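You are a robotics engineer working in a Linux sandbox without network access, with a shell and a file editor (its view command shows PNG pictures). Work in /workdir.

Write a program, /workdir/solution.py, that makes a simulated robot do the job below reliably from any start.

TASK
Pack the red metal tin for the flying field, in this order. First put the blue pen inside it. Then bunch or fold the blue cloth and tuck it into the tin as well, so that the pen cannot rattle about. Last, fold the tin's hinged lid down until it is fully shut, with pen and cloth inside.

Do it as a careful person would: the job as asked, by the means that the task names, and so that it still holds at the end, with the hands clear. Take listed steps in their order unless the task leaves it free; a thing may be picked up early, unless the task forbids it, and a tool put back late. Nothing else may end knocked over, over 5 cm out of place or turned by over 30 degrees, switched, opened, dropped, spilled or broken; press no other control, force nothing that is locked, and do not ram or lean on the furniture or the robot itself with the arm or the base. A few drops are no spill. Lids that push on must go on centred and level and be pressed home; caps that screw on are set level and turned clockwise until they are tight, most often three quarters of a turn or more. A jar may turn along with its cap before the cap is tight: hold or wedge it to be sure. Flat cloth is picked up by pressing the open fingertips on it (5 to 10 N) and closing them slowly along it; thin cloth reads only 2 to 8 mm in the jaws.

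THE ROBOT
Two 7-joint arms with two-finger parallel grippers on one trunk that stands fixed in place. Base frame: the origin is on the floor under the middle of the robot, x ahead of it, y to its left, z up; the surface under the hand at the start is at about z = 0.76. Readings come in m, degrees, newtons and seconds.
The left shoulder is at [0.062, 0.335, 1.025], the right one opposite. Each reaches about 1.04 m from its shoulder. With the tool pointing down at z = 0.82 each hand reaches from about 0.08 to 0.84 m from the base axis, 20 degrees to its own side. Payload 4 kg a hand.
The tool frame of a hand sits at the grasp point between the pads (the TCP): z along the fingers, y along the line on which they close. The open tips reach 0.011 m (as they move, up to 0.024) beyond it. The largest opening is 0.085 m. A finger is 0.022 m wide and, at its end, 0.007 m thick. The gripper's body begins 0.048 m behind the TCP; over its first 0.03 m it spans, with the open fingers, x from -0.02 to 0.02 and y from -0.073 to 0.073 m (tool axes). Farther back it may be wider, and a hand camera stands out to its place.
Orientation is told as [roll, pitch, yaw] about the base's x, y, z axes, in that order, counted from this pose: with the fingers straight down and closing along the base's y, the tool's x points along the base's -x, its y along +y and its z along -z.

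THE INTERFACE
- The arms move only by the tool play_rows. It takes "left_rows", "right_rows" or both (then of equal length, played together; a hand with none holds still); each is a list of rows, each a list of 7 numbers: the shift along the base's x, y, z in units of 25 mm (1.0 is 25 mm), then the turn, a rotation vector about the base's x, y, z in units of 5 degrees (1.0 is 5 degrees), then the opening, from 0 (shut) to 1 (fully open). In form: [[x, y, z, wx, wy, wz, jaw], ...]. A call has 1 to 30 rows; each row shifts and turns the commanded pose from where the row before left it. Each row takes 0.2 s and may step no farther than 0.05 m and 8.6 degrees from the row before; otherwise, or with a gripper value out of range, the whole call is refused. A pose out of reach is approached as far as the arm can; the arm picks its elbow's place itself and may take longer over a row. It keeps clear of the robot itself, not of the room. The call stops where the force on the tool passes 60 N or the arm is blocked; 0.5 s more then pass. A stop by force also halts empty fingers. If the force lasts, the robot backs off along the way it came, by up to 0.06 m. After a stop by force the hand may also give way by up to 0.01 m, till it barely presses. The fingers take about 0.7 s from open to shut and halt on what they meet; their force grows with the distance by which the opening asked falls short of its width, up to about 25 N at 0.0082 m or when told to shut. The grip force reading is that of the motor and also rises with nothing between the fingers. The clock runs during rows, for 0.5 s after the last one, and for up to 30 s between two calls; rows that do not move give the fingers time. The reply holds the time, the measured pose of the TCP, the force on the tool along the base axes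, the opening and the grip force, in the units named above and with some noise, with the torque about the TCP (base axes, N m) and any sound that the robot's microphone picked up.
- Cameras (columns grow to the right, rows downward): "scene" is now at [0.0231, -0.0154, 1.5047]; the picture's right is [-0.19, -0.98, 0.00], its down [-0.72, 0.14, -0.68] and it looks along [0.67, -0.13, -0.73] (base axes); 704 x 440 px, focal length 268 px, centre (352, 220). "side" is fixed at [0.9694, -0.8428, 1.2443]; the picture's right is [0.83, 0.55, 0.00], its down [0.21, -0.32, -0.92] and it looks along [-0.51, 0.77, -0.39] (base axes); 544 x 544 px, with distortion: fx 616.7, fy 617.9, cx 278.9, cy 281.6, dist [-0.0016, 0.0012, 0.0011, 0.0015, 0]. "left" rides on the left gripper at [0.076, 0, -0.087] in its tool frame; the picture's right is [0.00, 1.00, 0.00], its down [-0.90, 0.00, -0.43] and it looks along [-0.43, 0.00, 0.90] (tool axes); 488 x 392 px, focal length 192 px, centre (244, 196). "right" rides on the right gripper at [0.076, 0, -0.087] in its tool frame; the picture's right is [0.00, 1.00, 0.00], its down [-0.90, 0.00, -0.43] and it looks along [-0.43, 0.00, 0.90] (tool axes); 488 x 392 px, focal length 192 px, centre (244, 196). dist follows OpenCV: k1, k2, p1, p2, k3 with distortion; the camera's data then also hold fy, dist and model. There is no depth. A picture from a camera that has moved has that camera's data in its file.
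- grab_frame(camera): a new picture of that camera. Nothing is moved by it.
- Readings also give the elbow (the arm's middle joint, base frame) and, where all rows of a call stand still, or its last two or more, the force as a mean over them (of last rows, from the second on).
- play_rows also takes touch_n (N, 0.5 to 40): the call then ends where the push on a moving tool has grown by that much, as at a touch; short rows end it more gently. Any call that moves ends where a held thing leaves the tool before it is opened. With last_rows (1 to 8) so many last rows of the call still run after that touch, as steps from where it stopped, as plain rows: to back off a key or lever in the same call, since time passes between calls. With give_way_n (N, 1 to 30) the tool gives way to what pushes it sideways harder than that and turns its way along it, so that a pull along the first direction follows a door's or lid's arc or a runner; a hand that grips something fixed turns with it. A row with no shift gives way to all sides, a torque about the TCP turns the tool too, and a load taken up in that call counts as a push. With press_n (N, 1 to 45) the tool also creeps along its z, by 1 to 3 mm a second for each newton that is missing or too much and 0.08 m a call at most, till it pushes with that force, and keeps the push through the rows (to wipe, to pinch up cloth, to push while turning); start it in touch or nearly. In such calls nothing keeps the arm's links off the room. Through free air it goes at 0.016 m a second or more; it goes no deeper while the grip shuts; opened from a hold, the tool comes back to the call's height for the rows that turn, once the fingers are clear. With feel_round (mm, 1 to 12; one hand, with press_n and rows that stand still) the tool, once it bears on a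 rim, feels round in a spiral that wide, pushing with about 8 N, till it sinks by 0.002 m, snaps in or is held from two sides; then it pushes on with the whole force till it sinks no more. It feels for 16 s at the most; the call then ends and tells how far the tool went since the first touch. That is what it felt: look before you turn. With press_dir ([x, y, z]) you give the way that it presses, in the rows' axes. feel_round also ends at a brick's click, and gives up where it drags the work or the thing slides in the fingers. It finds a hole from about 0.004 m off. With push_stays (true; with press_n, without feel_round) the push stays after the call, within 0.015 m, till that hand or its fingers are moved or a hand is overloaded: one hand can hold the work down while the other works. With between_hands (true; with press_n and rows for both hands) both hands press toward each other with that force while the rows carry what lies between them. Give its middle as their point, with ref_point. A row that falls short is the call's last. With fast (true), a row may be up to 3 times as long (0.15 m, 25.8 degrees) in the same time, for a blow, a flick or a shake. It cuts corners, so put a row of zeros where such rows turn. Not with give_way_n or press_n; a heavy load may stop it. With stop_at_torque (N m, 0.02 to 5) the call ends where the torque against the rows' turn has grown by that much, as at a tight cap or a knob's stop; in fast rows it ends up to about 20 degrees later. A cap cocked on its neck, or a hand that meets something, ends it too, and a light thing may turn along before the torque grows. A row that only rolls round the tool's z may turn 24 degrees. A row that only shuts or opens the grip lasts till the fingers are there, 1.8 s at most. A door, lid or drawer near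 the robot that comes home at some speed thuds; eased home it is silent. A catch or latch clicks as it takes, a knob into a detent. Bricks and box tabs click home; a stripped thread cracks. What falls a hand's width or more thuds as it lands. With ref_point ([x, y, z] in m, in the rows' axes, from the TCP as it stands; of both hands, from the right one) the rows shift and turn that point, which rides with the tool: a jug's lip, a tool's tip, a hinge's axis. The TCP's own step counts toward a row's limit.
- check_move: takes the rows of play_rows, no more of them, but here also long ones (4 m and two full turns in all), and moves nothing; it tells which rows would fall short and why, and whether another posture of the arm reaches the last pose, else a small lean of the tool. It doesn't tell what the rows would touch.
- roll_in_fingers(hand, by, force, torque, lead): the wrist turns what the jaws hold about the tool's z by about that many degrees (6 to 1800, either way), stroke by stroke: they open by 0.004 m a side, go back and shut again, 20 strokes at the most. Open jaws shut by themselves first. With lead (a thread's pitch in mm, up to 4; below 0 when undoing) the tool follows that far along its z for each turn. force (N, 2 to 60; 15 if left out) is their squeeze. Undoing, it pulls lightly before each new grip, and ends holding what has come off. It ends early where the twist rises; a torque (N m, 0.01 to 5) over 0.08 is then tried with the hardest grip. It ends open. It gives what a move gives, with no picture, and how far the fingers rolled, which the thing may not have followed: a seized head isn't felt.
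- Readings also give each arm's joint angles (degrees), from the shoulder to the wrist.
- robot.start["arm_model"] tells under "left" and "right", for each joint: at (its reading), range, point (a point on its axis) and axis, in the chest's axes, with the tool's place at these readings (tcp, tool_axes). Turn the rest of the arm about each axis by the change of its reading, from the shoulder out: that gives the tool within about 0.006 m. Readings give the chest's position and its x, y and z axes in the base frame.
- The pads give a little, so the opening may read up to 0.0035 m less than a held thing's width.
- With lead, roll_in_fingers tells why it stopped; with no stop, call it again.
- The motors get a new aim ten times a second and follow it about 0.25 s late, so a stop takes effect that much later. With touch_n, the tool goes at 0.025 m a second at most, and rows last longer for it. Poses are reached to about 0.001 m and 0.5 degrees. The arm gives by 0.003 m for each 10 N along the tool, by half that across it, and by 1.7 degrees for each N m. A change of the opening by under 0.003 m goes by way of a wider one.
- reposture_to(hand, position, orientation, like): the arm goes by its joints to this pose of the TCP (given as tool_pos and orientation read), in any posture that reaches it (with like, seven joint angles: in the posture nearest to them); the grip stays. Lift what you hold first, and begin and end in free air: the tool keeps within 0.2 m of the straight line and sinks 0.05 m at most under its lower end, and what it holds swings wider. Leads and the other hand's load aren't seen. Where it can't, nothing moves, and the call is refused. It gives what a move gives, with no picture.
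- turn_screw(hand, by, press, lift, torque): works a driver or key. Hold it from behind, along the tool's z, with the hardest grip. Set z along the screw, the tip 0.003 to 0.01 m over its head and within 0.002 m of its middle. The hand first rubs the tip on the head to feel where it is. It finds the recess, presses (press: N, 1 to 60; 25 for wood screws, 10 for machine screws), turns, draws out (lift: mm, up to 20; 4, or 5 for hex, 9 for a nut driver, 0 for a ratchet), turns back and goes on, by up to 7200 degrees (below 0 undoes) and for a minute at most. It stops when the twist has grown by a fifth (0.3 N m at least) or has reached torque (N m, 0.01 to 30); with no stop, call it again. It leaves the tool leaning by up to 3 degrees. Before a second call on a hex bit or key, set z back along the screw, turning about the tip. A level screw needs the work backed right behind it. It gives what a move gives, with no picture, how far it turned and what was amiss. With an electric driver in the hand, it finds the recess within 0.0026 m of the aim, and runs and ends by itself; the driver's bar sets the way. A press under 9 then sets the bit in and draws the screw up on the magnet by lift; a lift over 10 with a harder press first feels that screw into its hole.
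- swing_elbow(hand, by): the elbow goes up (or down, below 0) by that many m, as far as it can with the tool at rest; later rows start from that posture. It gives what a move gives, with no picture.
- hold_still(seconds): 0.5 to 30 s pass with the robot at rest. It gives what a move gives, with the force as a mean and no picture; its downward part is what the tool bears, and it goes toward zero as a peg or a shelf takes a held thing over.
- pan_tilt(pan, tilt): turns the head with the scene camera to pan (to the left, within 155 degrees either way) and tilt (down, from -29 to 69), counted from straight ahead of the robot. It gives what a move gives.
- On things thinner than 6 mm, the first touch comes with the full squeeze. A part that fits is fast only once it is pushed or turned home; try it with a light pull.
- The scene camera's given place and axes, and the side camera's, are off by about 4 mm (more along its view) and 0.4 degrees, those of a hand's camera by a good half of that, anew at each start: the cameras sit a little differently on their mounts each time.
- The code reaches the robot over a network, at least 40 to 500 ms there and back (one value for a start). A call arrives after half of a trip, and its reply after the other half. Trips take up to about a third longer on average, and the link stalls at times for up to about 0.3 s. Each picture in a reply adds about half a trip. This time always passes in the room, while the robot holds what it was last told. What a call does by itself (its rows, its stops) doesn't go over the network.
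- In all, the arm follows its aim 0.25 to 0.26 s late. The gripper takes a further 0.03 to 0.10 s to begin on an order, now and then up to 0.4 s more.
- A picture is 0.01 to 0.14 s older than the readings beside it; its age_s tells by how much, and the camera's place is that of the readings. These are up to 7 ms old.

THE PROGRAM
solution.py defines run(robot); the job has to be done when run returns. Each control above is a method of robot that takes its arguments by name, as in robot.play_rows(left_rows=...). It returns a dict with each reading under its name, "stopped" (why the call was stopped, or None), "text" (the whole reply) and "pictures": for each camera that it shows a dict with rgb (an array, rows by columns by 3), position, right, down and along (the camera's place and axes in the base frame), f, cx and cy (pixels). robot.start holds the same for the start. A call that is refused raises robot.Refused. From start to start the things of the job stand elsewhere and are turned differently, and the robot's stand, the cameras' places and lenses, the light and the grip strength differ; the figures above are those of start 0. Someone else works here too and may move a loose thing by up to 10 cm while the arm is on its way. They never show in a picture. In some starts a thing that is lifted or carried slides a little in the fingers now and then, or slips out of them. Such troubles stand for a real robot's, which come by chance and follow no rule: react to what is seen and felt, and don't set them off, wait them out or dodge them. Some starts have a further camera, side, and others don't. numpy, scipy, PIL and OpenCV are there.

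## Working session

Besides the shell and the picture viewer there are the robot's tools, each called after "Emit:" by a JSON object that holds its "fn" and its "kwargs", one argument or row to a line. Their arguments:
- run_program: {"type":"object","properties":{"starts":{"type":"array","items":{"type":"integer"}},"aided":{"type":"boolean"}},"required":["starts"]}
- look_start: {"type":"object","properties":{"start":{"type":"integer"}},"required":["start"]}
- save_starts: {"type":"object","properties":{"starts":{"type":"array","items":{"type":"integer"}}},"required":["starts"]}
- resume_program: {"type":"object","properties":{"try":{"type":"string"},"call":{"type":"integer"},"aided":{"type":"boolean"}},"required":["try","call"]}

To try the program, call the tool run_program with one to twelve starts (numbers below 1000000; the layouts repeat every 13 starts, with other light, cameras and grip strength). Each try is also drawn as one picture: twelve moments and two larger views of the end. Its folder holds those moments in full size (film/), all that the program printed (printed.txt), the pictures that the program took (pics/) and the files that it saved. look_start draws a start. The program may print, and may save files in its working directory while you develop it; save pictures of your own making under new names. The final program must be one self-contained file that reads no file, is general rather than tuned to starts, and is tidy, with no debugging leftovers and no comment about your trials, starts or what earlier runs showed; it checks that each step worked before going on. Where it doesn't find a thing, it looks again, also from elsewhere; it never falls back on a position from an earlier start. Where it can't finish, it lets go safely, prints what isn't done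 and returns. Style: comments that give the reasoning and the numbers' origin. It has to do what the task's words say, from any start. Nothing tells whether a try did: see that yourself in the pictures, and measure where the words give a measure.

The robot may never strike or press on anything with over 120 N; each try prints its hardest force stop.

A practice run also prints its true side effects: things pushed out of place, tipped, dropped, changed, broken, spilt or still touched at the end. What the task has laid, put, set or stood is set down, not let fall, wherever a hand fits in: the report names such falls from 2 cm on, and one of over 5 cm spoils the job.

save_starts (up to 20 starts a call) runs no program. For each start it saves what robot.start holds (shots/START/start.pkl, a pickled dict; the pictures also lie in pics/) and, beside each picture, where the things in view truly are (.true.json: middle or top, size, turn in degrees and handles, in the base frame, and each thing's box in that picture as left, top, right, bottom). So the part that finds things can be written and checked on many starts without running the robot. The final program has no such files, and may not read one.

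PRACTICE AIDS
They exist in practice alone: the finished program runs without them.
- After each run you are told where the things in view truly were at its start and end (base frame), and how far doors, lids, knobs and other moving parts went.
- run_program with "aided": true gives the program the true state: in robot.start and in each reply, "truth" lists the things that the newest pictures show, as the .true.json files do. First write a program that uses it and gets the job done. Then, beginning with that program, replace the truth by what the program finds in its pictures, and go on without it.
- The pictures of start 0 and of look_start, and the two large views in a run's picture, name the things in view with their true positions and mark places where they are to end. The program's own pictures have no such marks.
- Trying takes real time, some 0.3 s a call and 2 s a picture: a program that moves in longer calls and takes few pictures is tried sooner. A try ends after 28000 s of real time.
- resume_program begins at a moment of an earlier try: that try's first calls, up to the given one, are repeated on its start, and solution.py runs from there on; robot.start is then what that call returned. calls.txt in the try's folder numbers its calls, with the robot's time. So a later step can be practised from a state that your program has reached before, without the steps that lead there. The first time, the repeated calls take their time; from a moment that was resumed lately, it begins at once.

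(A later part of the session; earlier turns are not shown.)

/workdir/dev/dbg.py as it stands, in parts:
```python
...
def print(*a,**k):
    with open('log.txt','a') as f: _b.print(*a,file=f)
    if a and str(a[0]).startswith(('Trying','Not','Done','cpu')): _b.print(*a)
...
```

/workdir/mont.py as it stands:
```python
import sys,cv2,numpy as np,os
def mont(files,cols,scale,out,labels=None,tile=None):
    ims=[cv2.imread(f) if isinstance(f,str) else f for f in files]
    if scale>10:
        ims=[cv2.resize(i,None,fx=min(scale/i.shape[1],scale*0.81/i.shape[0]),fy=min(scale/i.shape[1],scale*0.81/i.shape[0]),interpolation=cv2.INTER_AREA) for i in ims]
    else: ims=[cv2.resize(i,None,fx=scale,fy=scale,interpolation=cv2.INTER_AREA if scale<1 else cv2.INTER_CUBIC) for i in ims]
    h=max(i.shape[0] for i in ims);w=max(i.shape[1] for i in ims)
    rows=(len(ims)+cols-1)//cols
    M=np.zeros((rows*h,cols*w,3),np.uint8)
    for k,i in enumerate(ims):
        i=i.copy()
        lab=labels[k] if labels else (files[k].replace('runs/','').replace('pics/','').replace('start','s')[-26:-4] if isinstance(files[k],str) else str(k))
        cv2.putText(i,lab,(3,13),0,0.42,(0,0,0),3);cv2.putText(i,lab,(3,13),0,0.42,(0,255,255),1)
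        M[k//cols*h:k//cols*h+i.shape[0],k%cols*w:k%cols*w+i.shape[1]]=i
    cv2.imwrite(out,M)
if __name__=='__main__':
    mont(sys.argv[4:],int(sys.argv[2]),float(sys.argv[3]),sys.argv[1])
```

View /workdir/v/m1.png

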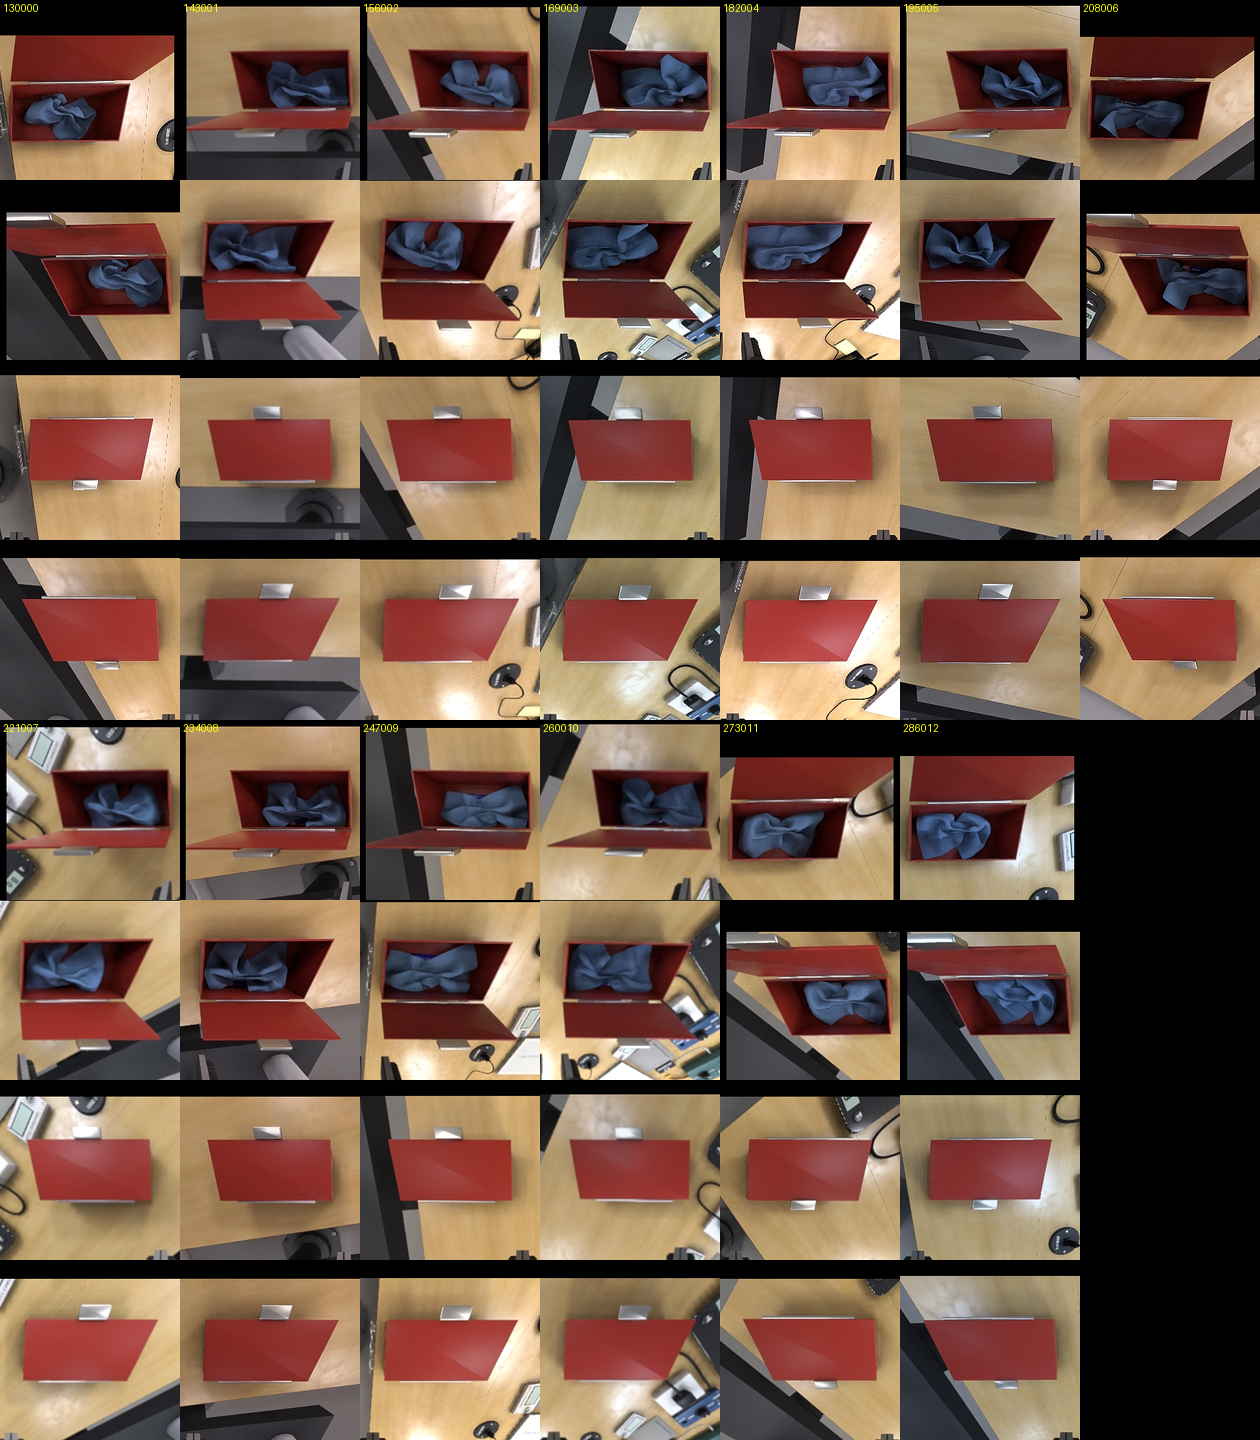

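View /workdir/v/m2.png

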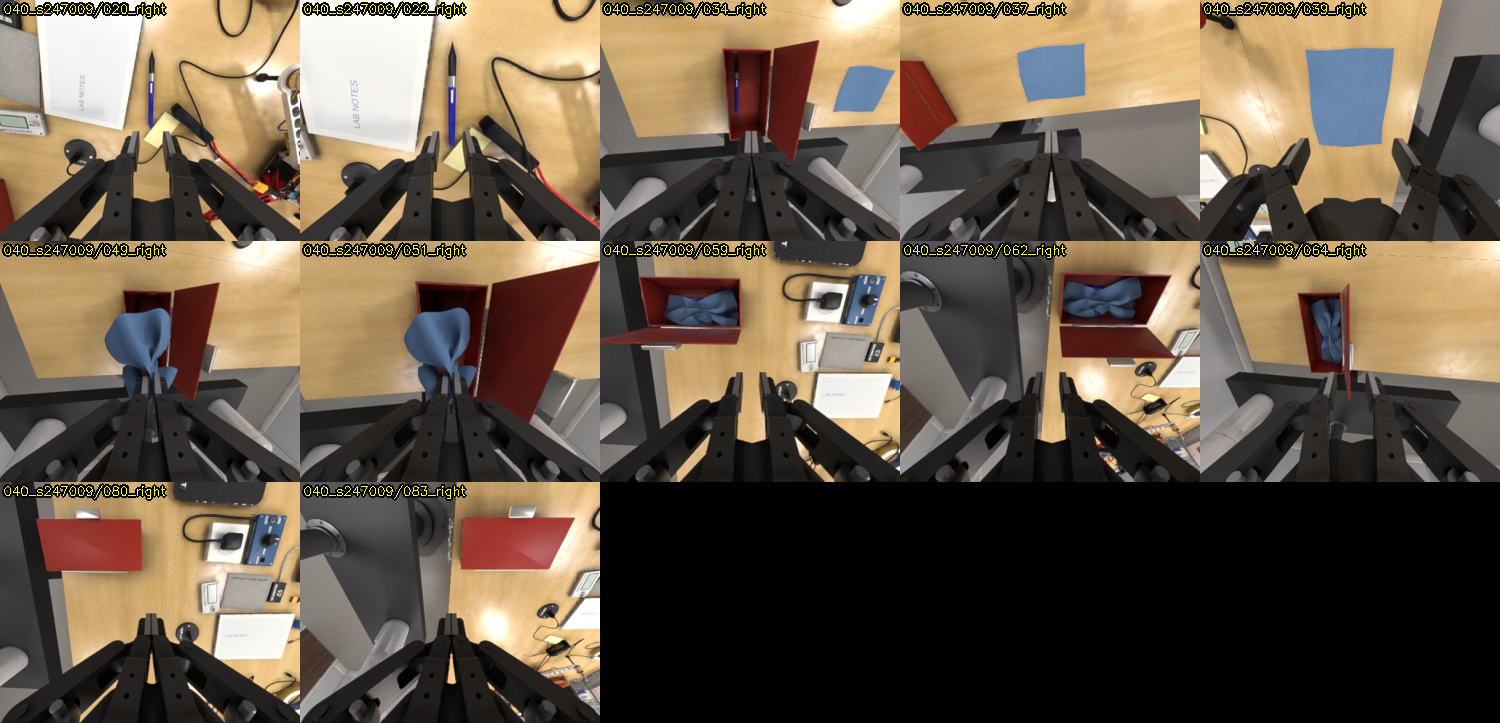

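```bash
cd /workdir && for d in runs/*_start*; do n=${d##*start}; if grep -qs "left the tool" $d/printed.txt $d/log.txt; then echo "$d layout $((n%13)) mod3 $((n%3)) mod4 $((n%4)): $(grep -hs 'left the tool' $d/log.txt $d/printed.txt | head -1 | cut -c1-210)"; fi; done; echo; for d in runs/*_start*; do n=${d##*start}; if [ $((n%13)) = 9 ]; then echo $d $(cat $d/printed.txt | head -2 | cut -c1-100); fi; done; python3 - <<'E'
from mont import mont
mont(['runs/040_start247009/film/05_63s.png','runs/040_start247009/film/04_51s.png'],2,1.2,'v/m1.png')
E
```

```text
runs/009_start11 layout 11 mod3 2 mod4 3: #25 t62.8 move<enter_tin<lower_pen<put_pen<persist r [0.3949, 0.0734, 0.9863] [-12, -4, 146] F [-0.9, 0.1, -0.1] g 0.0001 21 [33, 26, -21, 88, 5, 56, -88] stopped in row 1 (right hand): the held thing left the 
runs/016_start4 layout 4 mod3 1 mod4 0: #26 t58.7 move<travel<set_into_tin<lower_pen<put_pen r [0.3738, -0.1476, 0.9087] [12, -4, -161] F [-0.2, 0.2, 0.1] g 0.0 18 [32, 23, -10, 108, 16, 59, -31] stopped in row 6 (right hand): the held thing left the
runs/016_start5 layout 5 mod3 2 mod4 1: #32 t75.9 feel<set_into_tin<lower_pen<put_pen<persist r [0.4334, -0.0804, 0.8853] [-12, -4, -77] F [0.6, 0.0, -0.6] g 0.0 33 [10, 44, -41, 85, 25, 74, 47] stopped in row 7 (right hand): the held thing left the 
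runs/023_start8 layout 8 mod3 2 mod4 0: #28 t61.5 feel<set_into_tin<lower_pen<put_pen<persist r [0.4017, -0.204, 0.8708] [-12, -4, -98] F [-0.5, -0.6, 0.5] g 0.0002 29 [3, 31, -22, 104, 9, 59, 53] stopped in row 10 (right hand): the held thing left t
runs/025_start15 layout 2 mod3 0 mod4 3: #47 t88.3 move<withdraw<travel<take_view<watch_tin r [0.614, -0.023, 0.8978] [-4, 8, -88] F [0.5, -0.3, 1.7] g 0.0002 25 [10, 58, -41, 52, 25, 78, 52] stopped in row 8 (right hand): the held thing left the tool
runs/036_start27 layout 1 mod3 0 mod4 3: #30 t81.3 move<travel<take_view<watch_tin<hover_over_tin r [0.4673, -0.1578, 1.0052] [0, 0, -76] F [1.0, 0.1, 0.8] g 0.0002 22 [-4, 25, -39, 88, 16, 72, 66] stopped in row 18 (right hand): the held thing left t
runs/037_start2602 layout 2 mod3 1 mod4 2: Trying again: stopped in row 14 (right hand): the held thing left the tool; the commanded pose is now the measured one.
runs/038_start65009 layout 9 mod3 2 mod4 1: Trying again: stopped in row 10 (right hand): the held thing left the tool; the commanded pose is now the measured one.
runs/040_start247009 layout 9 mod3 1 mod4 1: Trying again: stopped in row 21 (right hand): the held thing left the tool; the commanded pose is now the measured one.

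runs/025_start22 dropped at 0.15 [ 0.66 -0.259 1.005] Trying again: dropped.
runs/033_start22 dropped at 0.58 [ 0.393 -0.126 1.075] Trying again: dropped.
runs/035_start35 dropped at 0.77 [ 0.389 -0.046 1.075] Trying again: dropped.
runs/038_start65009 Trying again: stopped in row 10 (right hand): the held thing left the tool; the commanded pose is no Trying again: the tin is no longer under the hand.
runs/040_start247009 Trying again: stopped in row 21 (right hand): the held thing left the tool; the commanded pose is no Done: the pen and the cloth are in the tin, and its lid is shut.
```

View /workdir/v/m1.png

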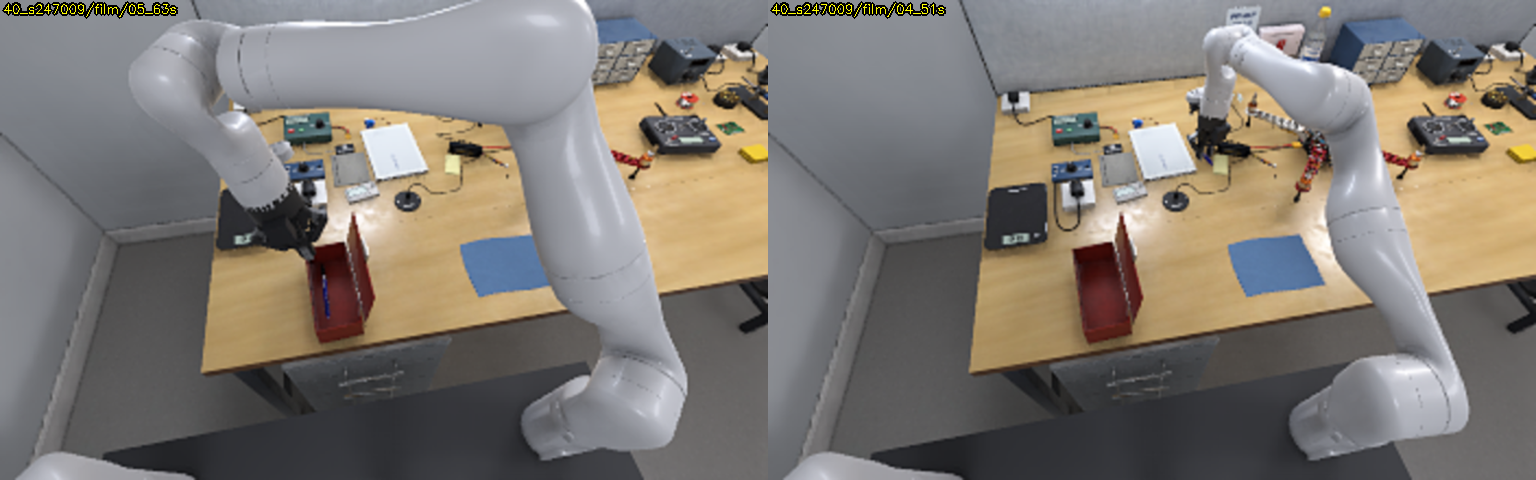

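```bash
cd /workdir && for r in 009_start11 016_start4 016_start5 023_start8 036_start27 033_start15 033_start17 029_start8 020_start0; do [ -f runs/$r/log.txt ] || continue; echo "== $r"; awk '/set_opening<pick_pen/{f=1} f&&/^#[0-9]+ t/{match($0,/ g [0-9.]+ [0-9]+/); printf "%s%s | ", $2, substr($0,RSTART,RLENGTH); if(/left the/||/set_opening<set_into/){print ""; exit}}' runs/$r/log.txt; grep -m2 "see_held_pen" runs/$r/log.txt | cut -c1-120; done
```

```text
== 009_start11
t51.9 g 0.0104 28 | t53.6 g 0.0104 28 | t56.1 g 0.0104 28 | t61.5 g 0.0076 2 | t62.8 g 0.0001 21 | 
   => see_held_pen Pen(mid [ 0.0221 -0.0002  0.0227],-180.0,1.00)
== 016_start4
t47.8 g 0.0102 23 | t49.4 g 0.0102 23 | t51.8 g 0.0102 23 | t56.1 g 0.0102 22 | t58.7 g 0.0 18 | 
   => see_held_pen Pen(mid [ 0.0223 -0.0003  0.0224],-180.0,1.00)
== 016_start5
t61.1 g 0.0103 43 | t63.0 g 0.0103 44 | t65.8 g 0.0103 44 | t70.3 g 0.0103 44 | t73.1 g 0.0103 44 | t75.9 g 0.0 33 | 
   => see_held_pen Pen(mid [ 0.0197 -0.0023  0.0226],-179.8,1.00)
== 023_start8
t48.6 g 0.0104 40 | t50.2 g 0.0104 41 | t52.7 g 0.0104 41 | t56.6 g 0.0104 41 | t58.7 g 0.0104 41 | t61.5 g 0.0002 29 | 
   => see_held_pen Pen(mid [0.0199 0.0002 0.0224],-180.0,1.00)
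== 036_start27
t72.1 g 0.0105 27 | t74.1 g 0.0105 27 | t76.9 g 0.0105 28 | t81.3 g 0.0002 22 | 
   => see_held_pen Pen(mid [ 0.0011 -0.0008  0.0205],179.9,0.97)
== 033_start15
== 033_start17
== 029_start8
```

```bash
cd /workdir && md5sum solution.py runs/039_start130000/solution.py runs/040_start286012/solution.py && grep -nE "open\(|pickle|truth|imwrite|import os|import sys|start [0-9]|trial|debug|earlier|practice" solution.py; awk 'length>120' solution.py | wc -l; python3 - <<'E'
from mont import mont
import glob
fs=[]
for r in ('039_start195005','040_start221007','040_start260010'):
    f=sorted(glob.glob(f'runs/{r}/pics/*_right.png'))[1:]
    print(r,len(f)); fs+=(f+[f[-1]]*20)[:20]
mont(fs,10,200,'v/m1.png',labels=[f.split('start')[-1].replace('/pics/',' ')[:10] for f in fs])
E
```

```text
72ae50eb3522f3c1ffc7c4e4e7dd536c  solution.py
72ae50eb3522f3c1ffc7c4e4e7dd536c  runs/039_start130000/solution.py
72ae50eb3522f3c1ffc7c4e4e7dd536c  runs/040_start286012/solution.py
0
039_start195005 20
040_start221007 20
040_start260010 20
```

View /workdir/v/m1.png

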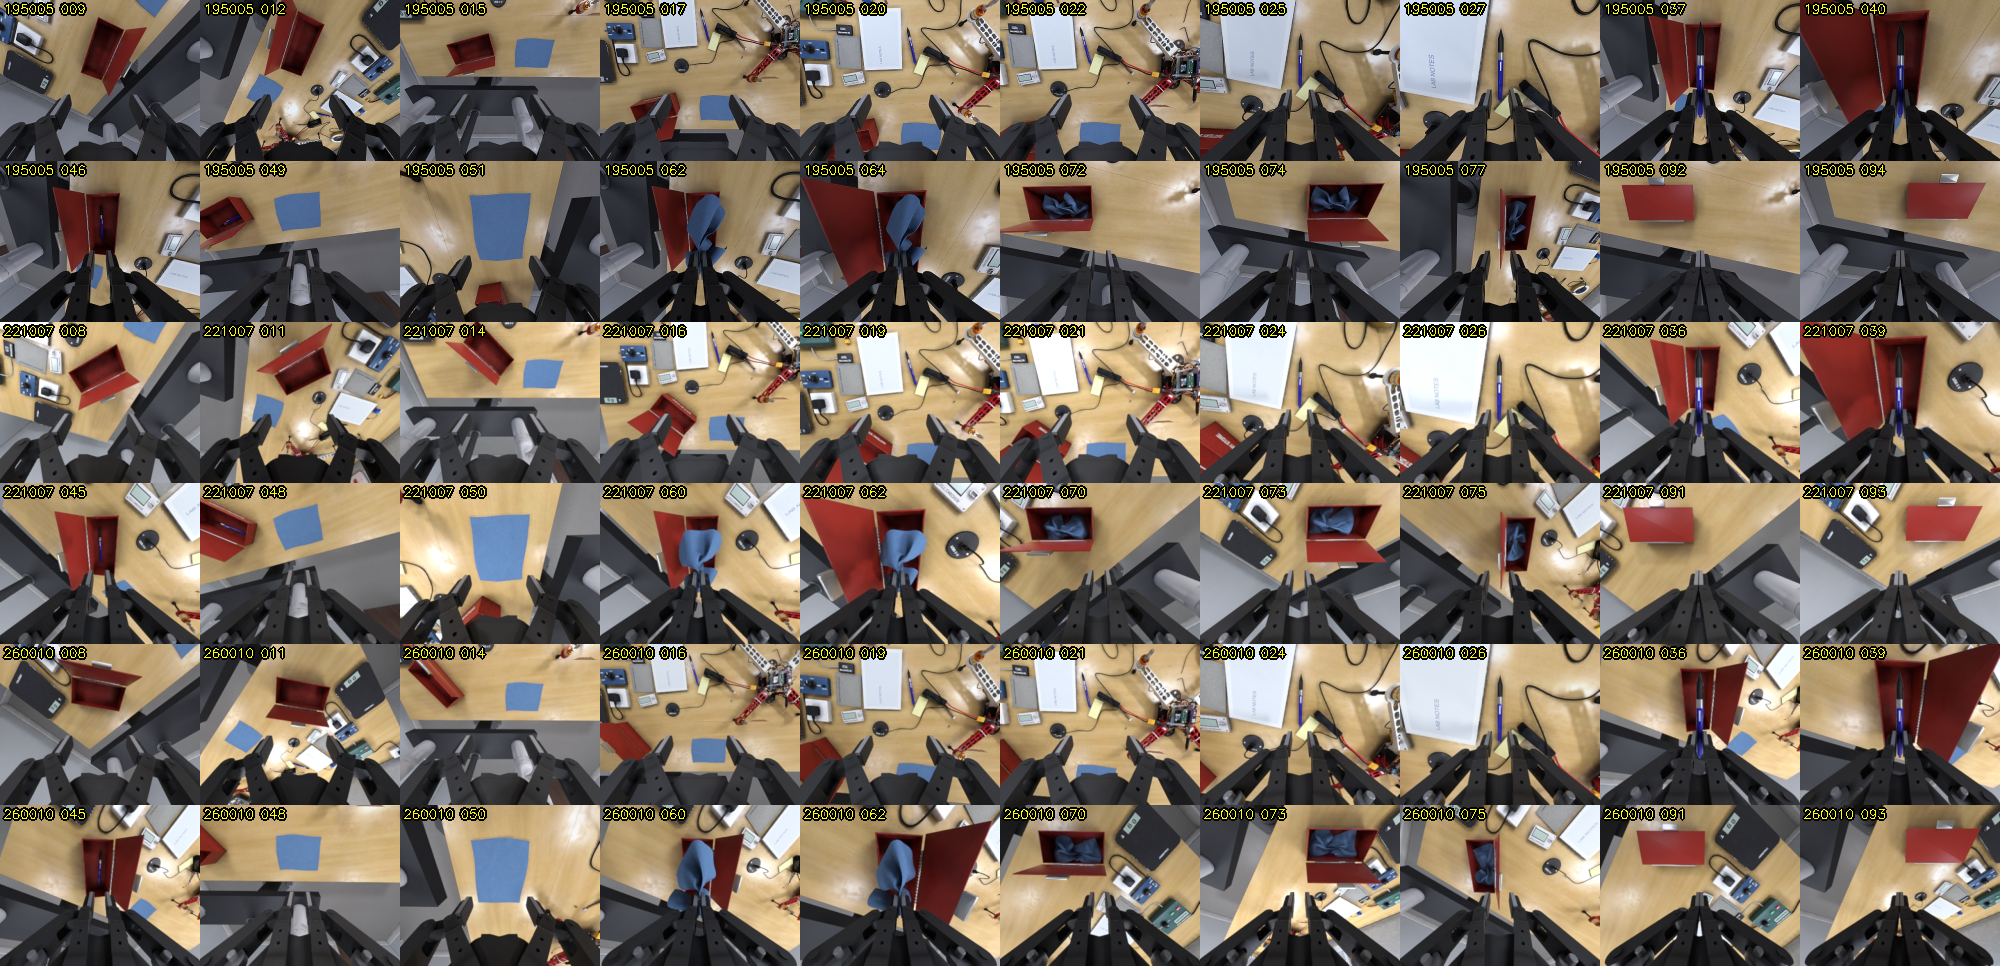

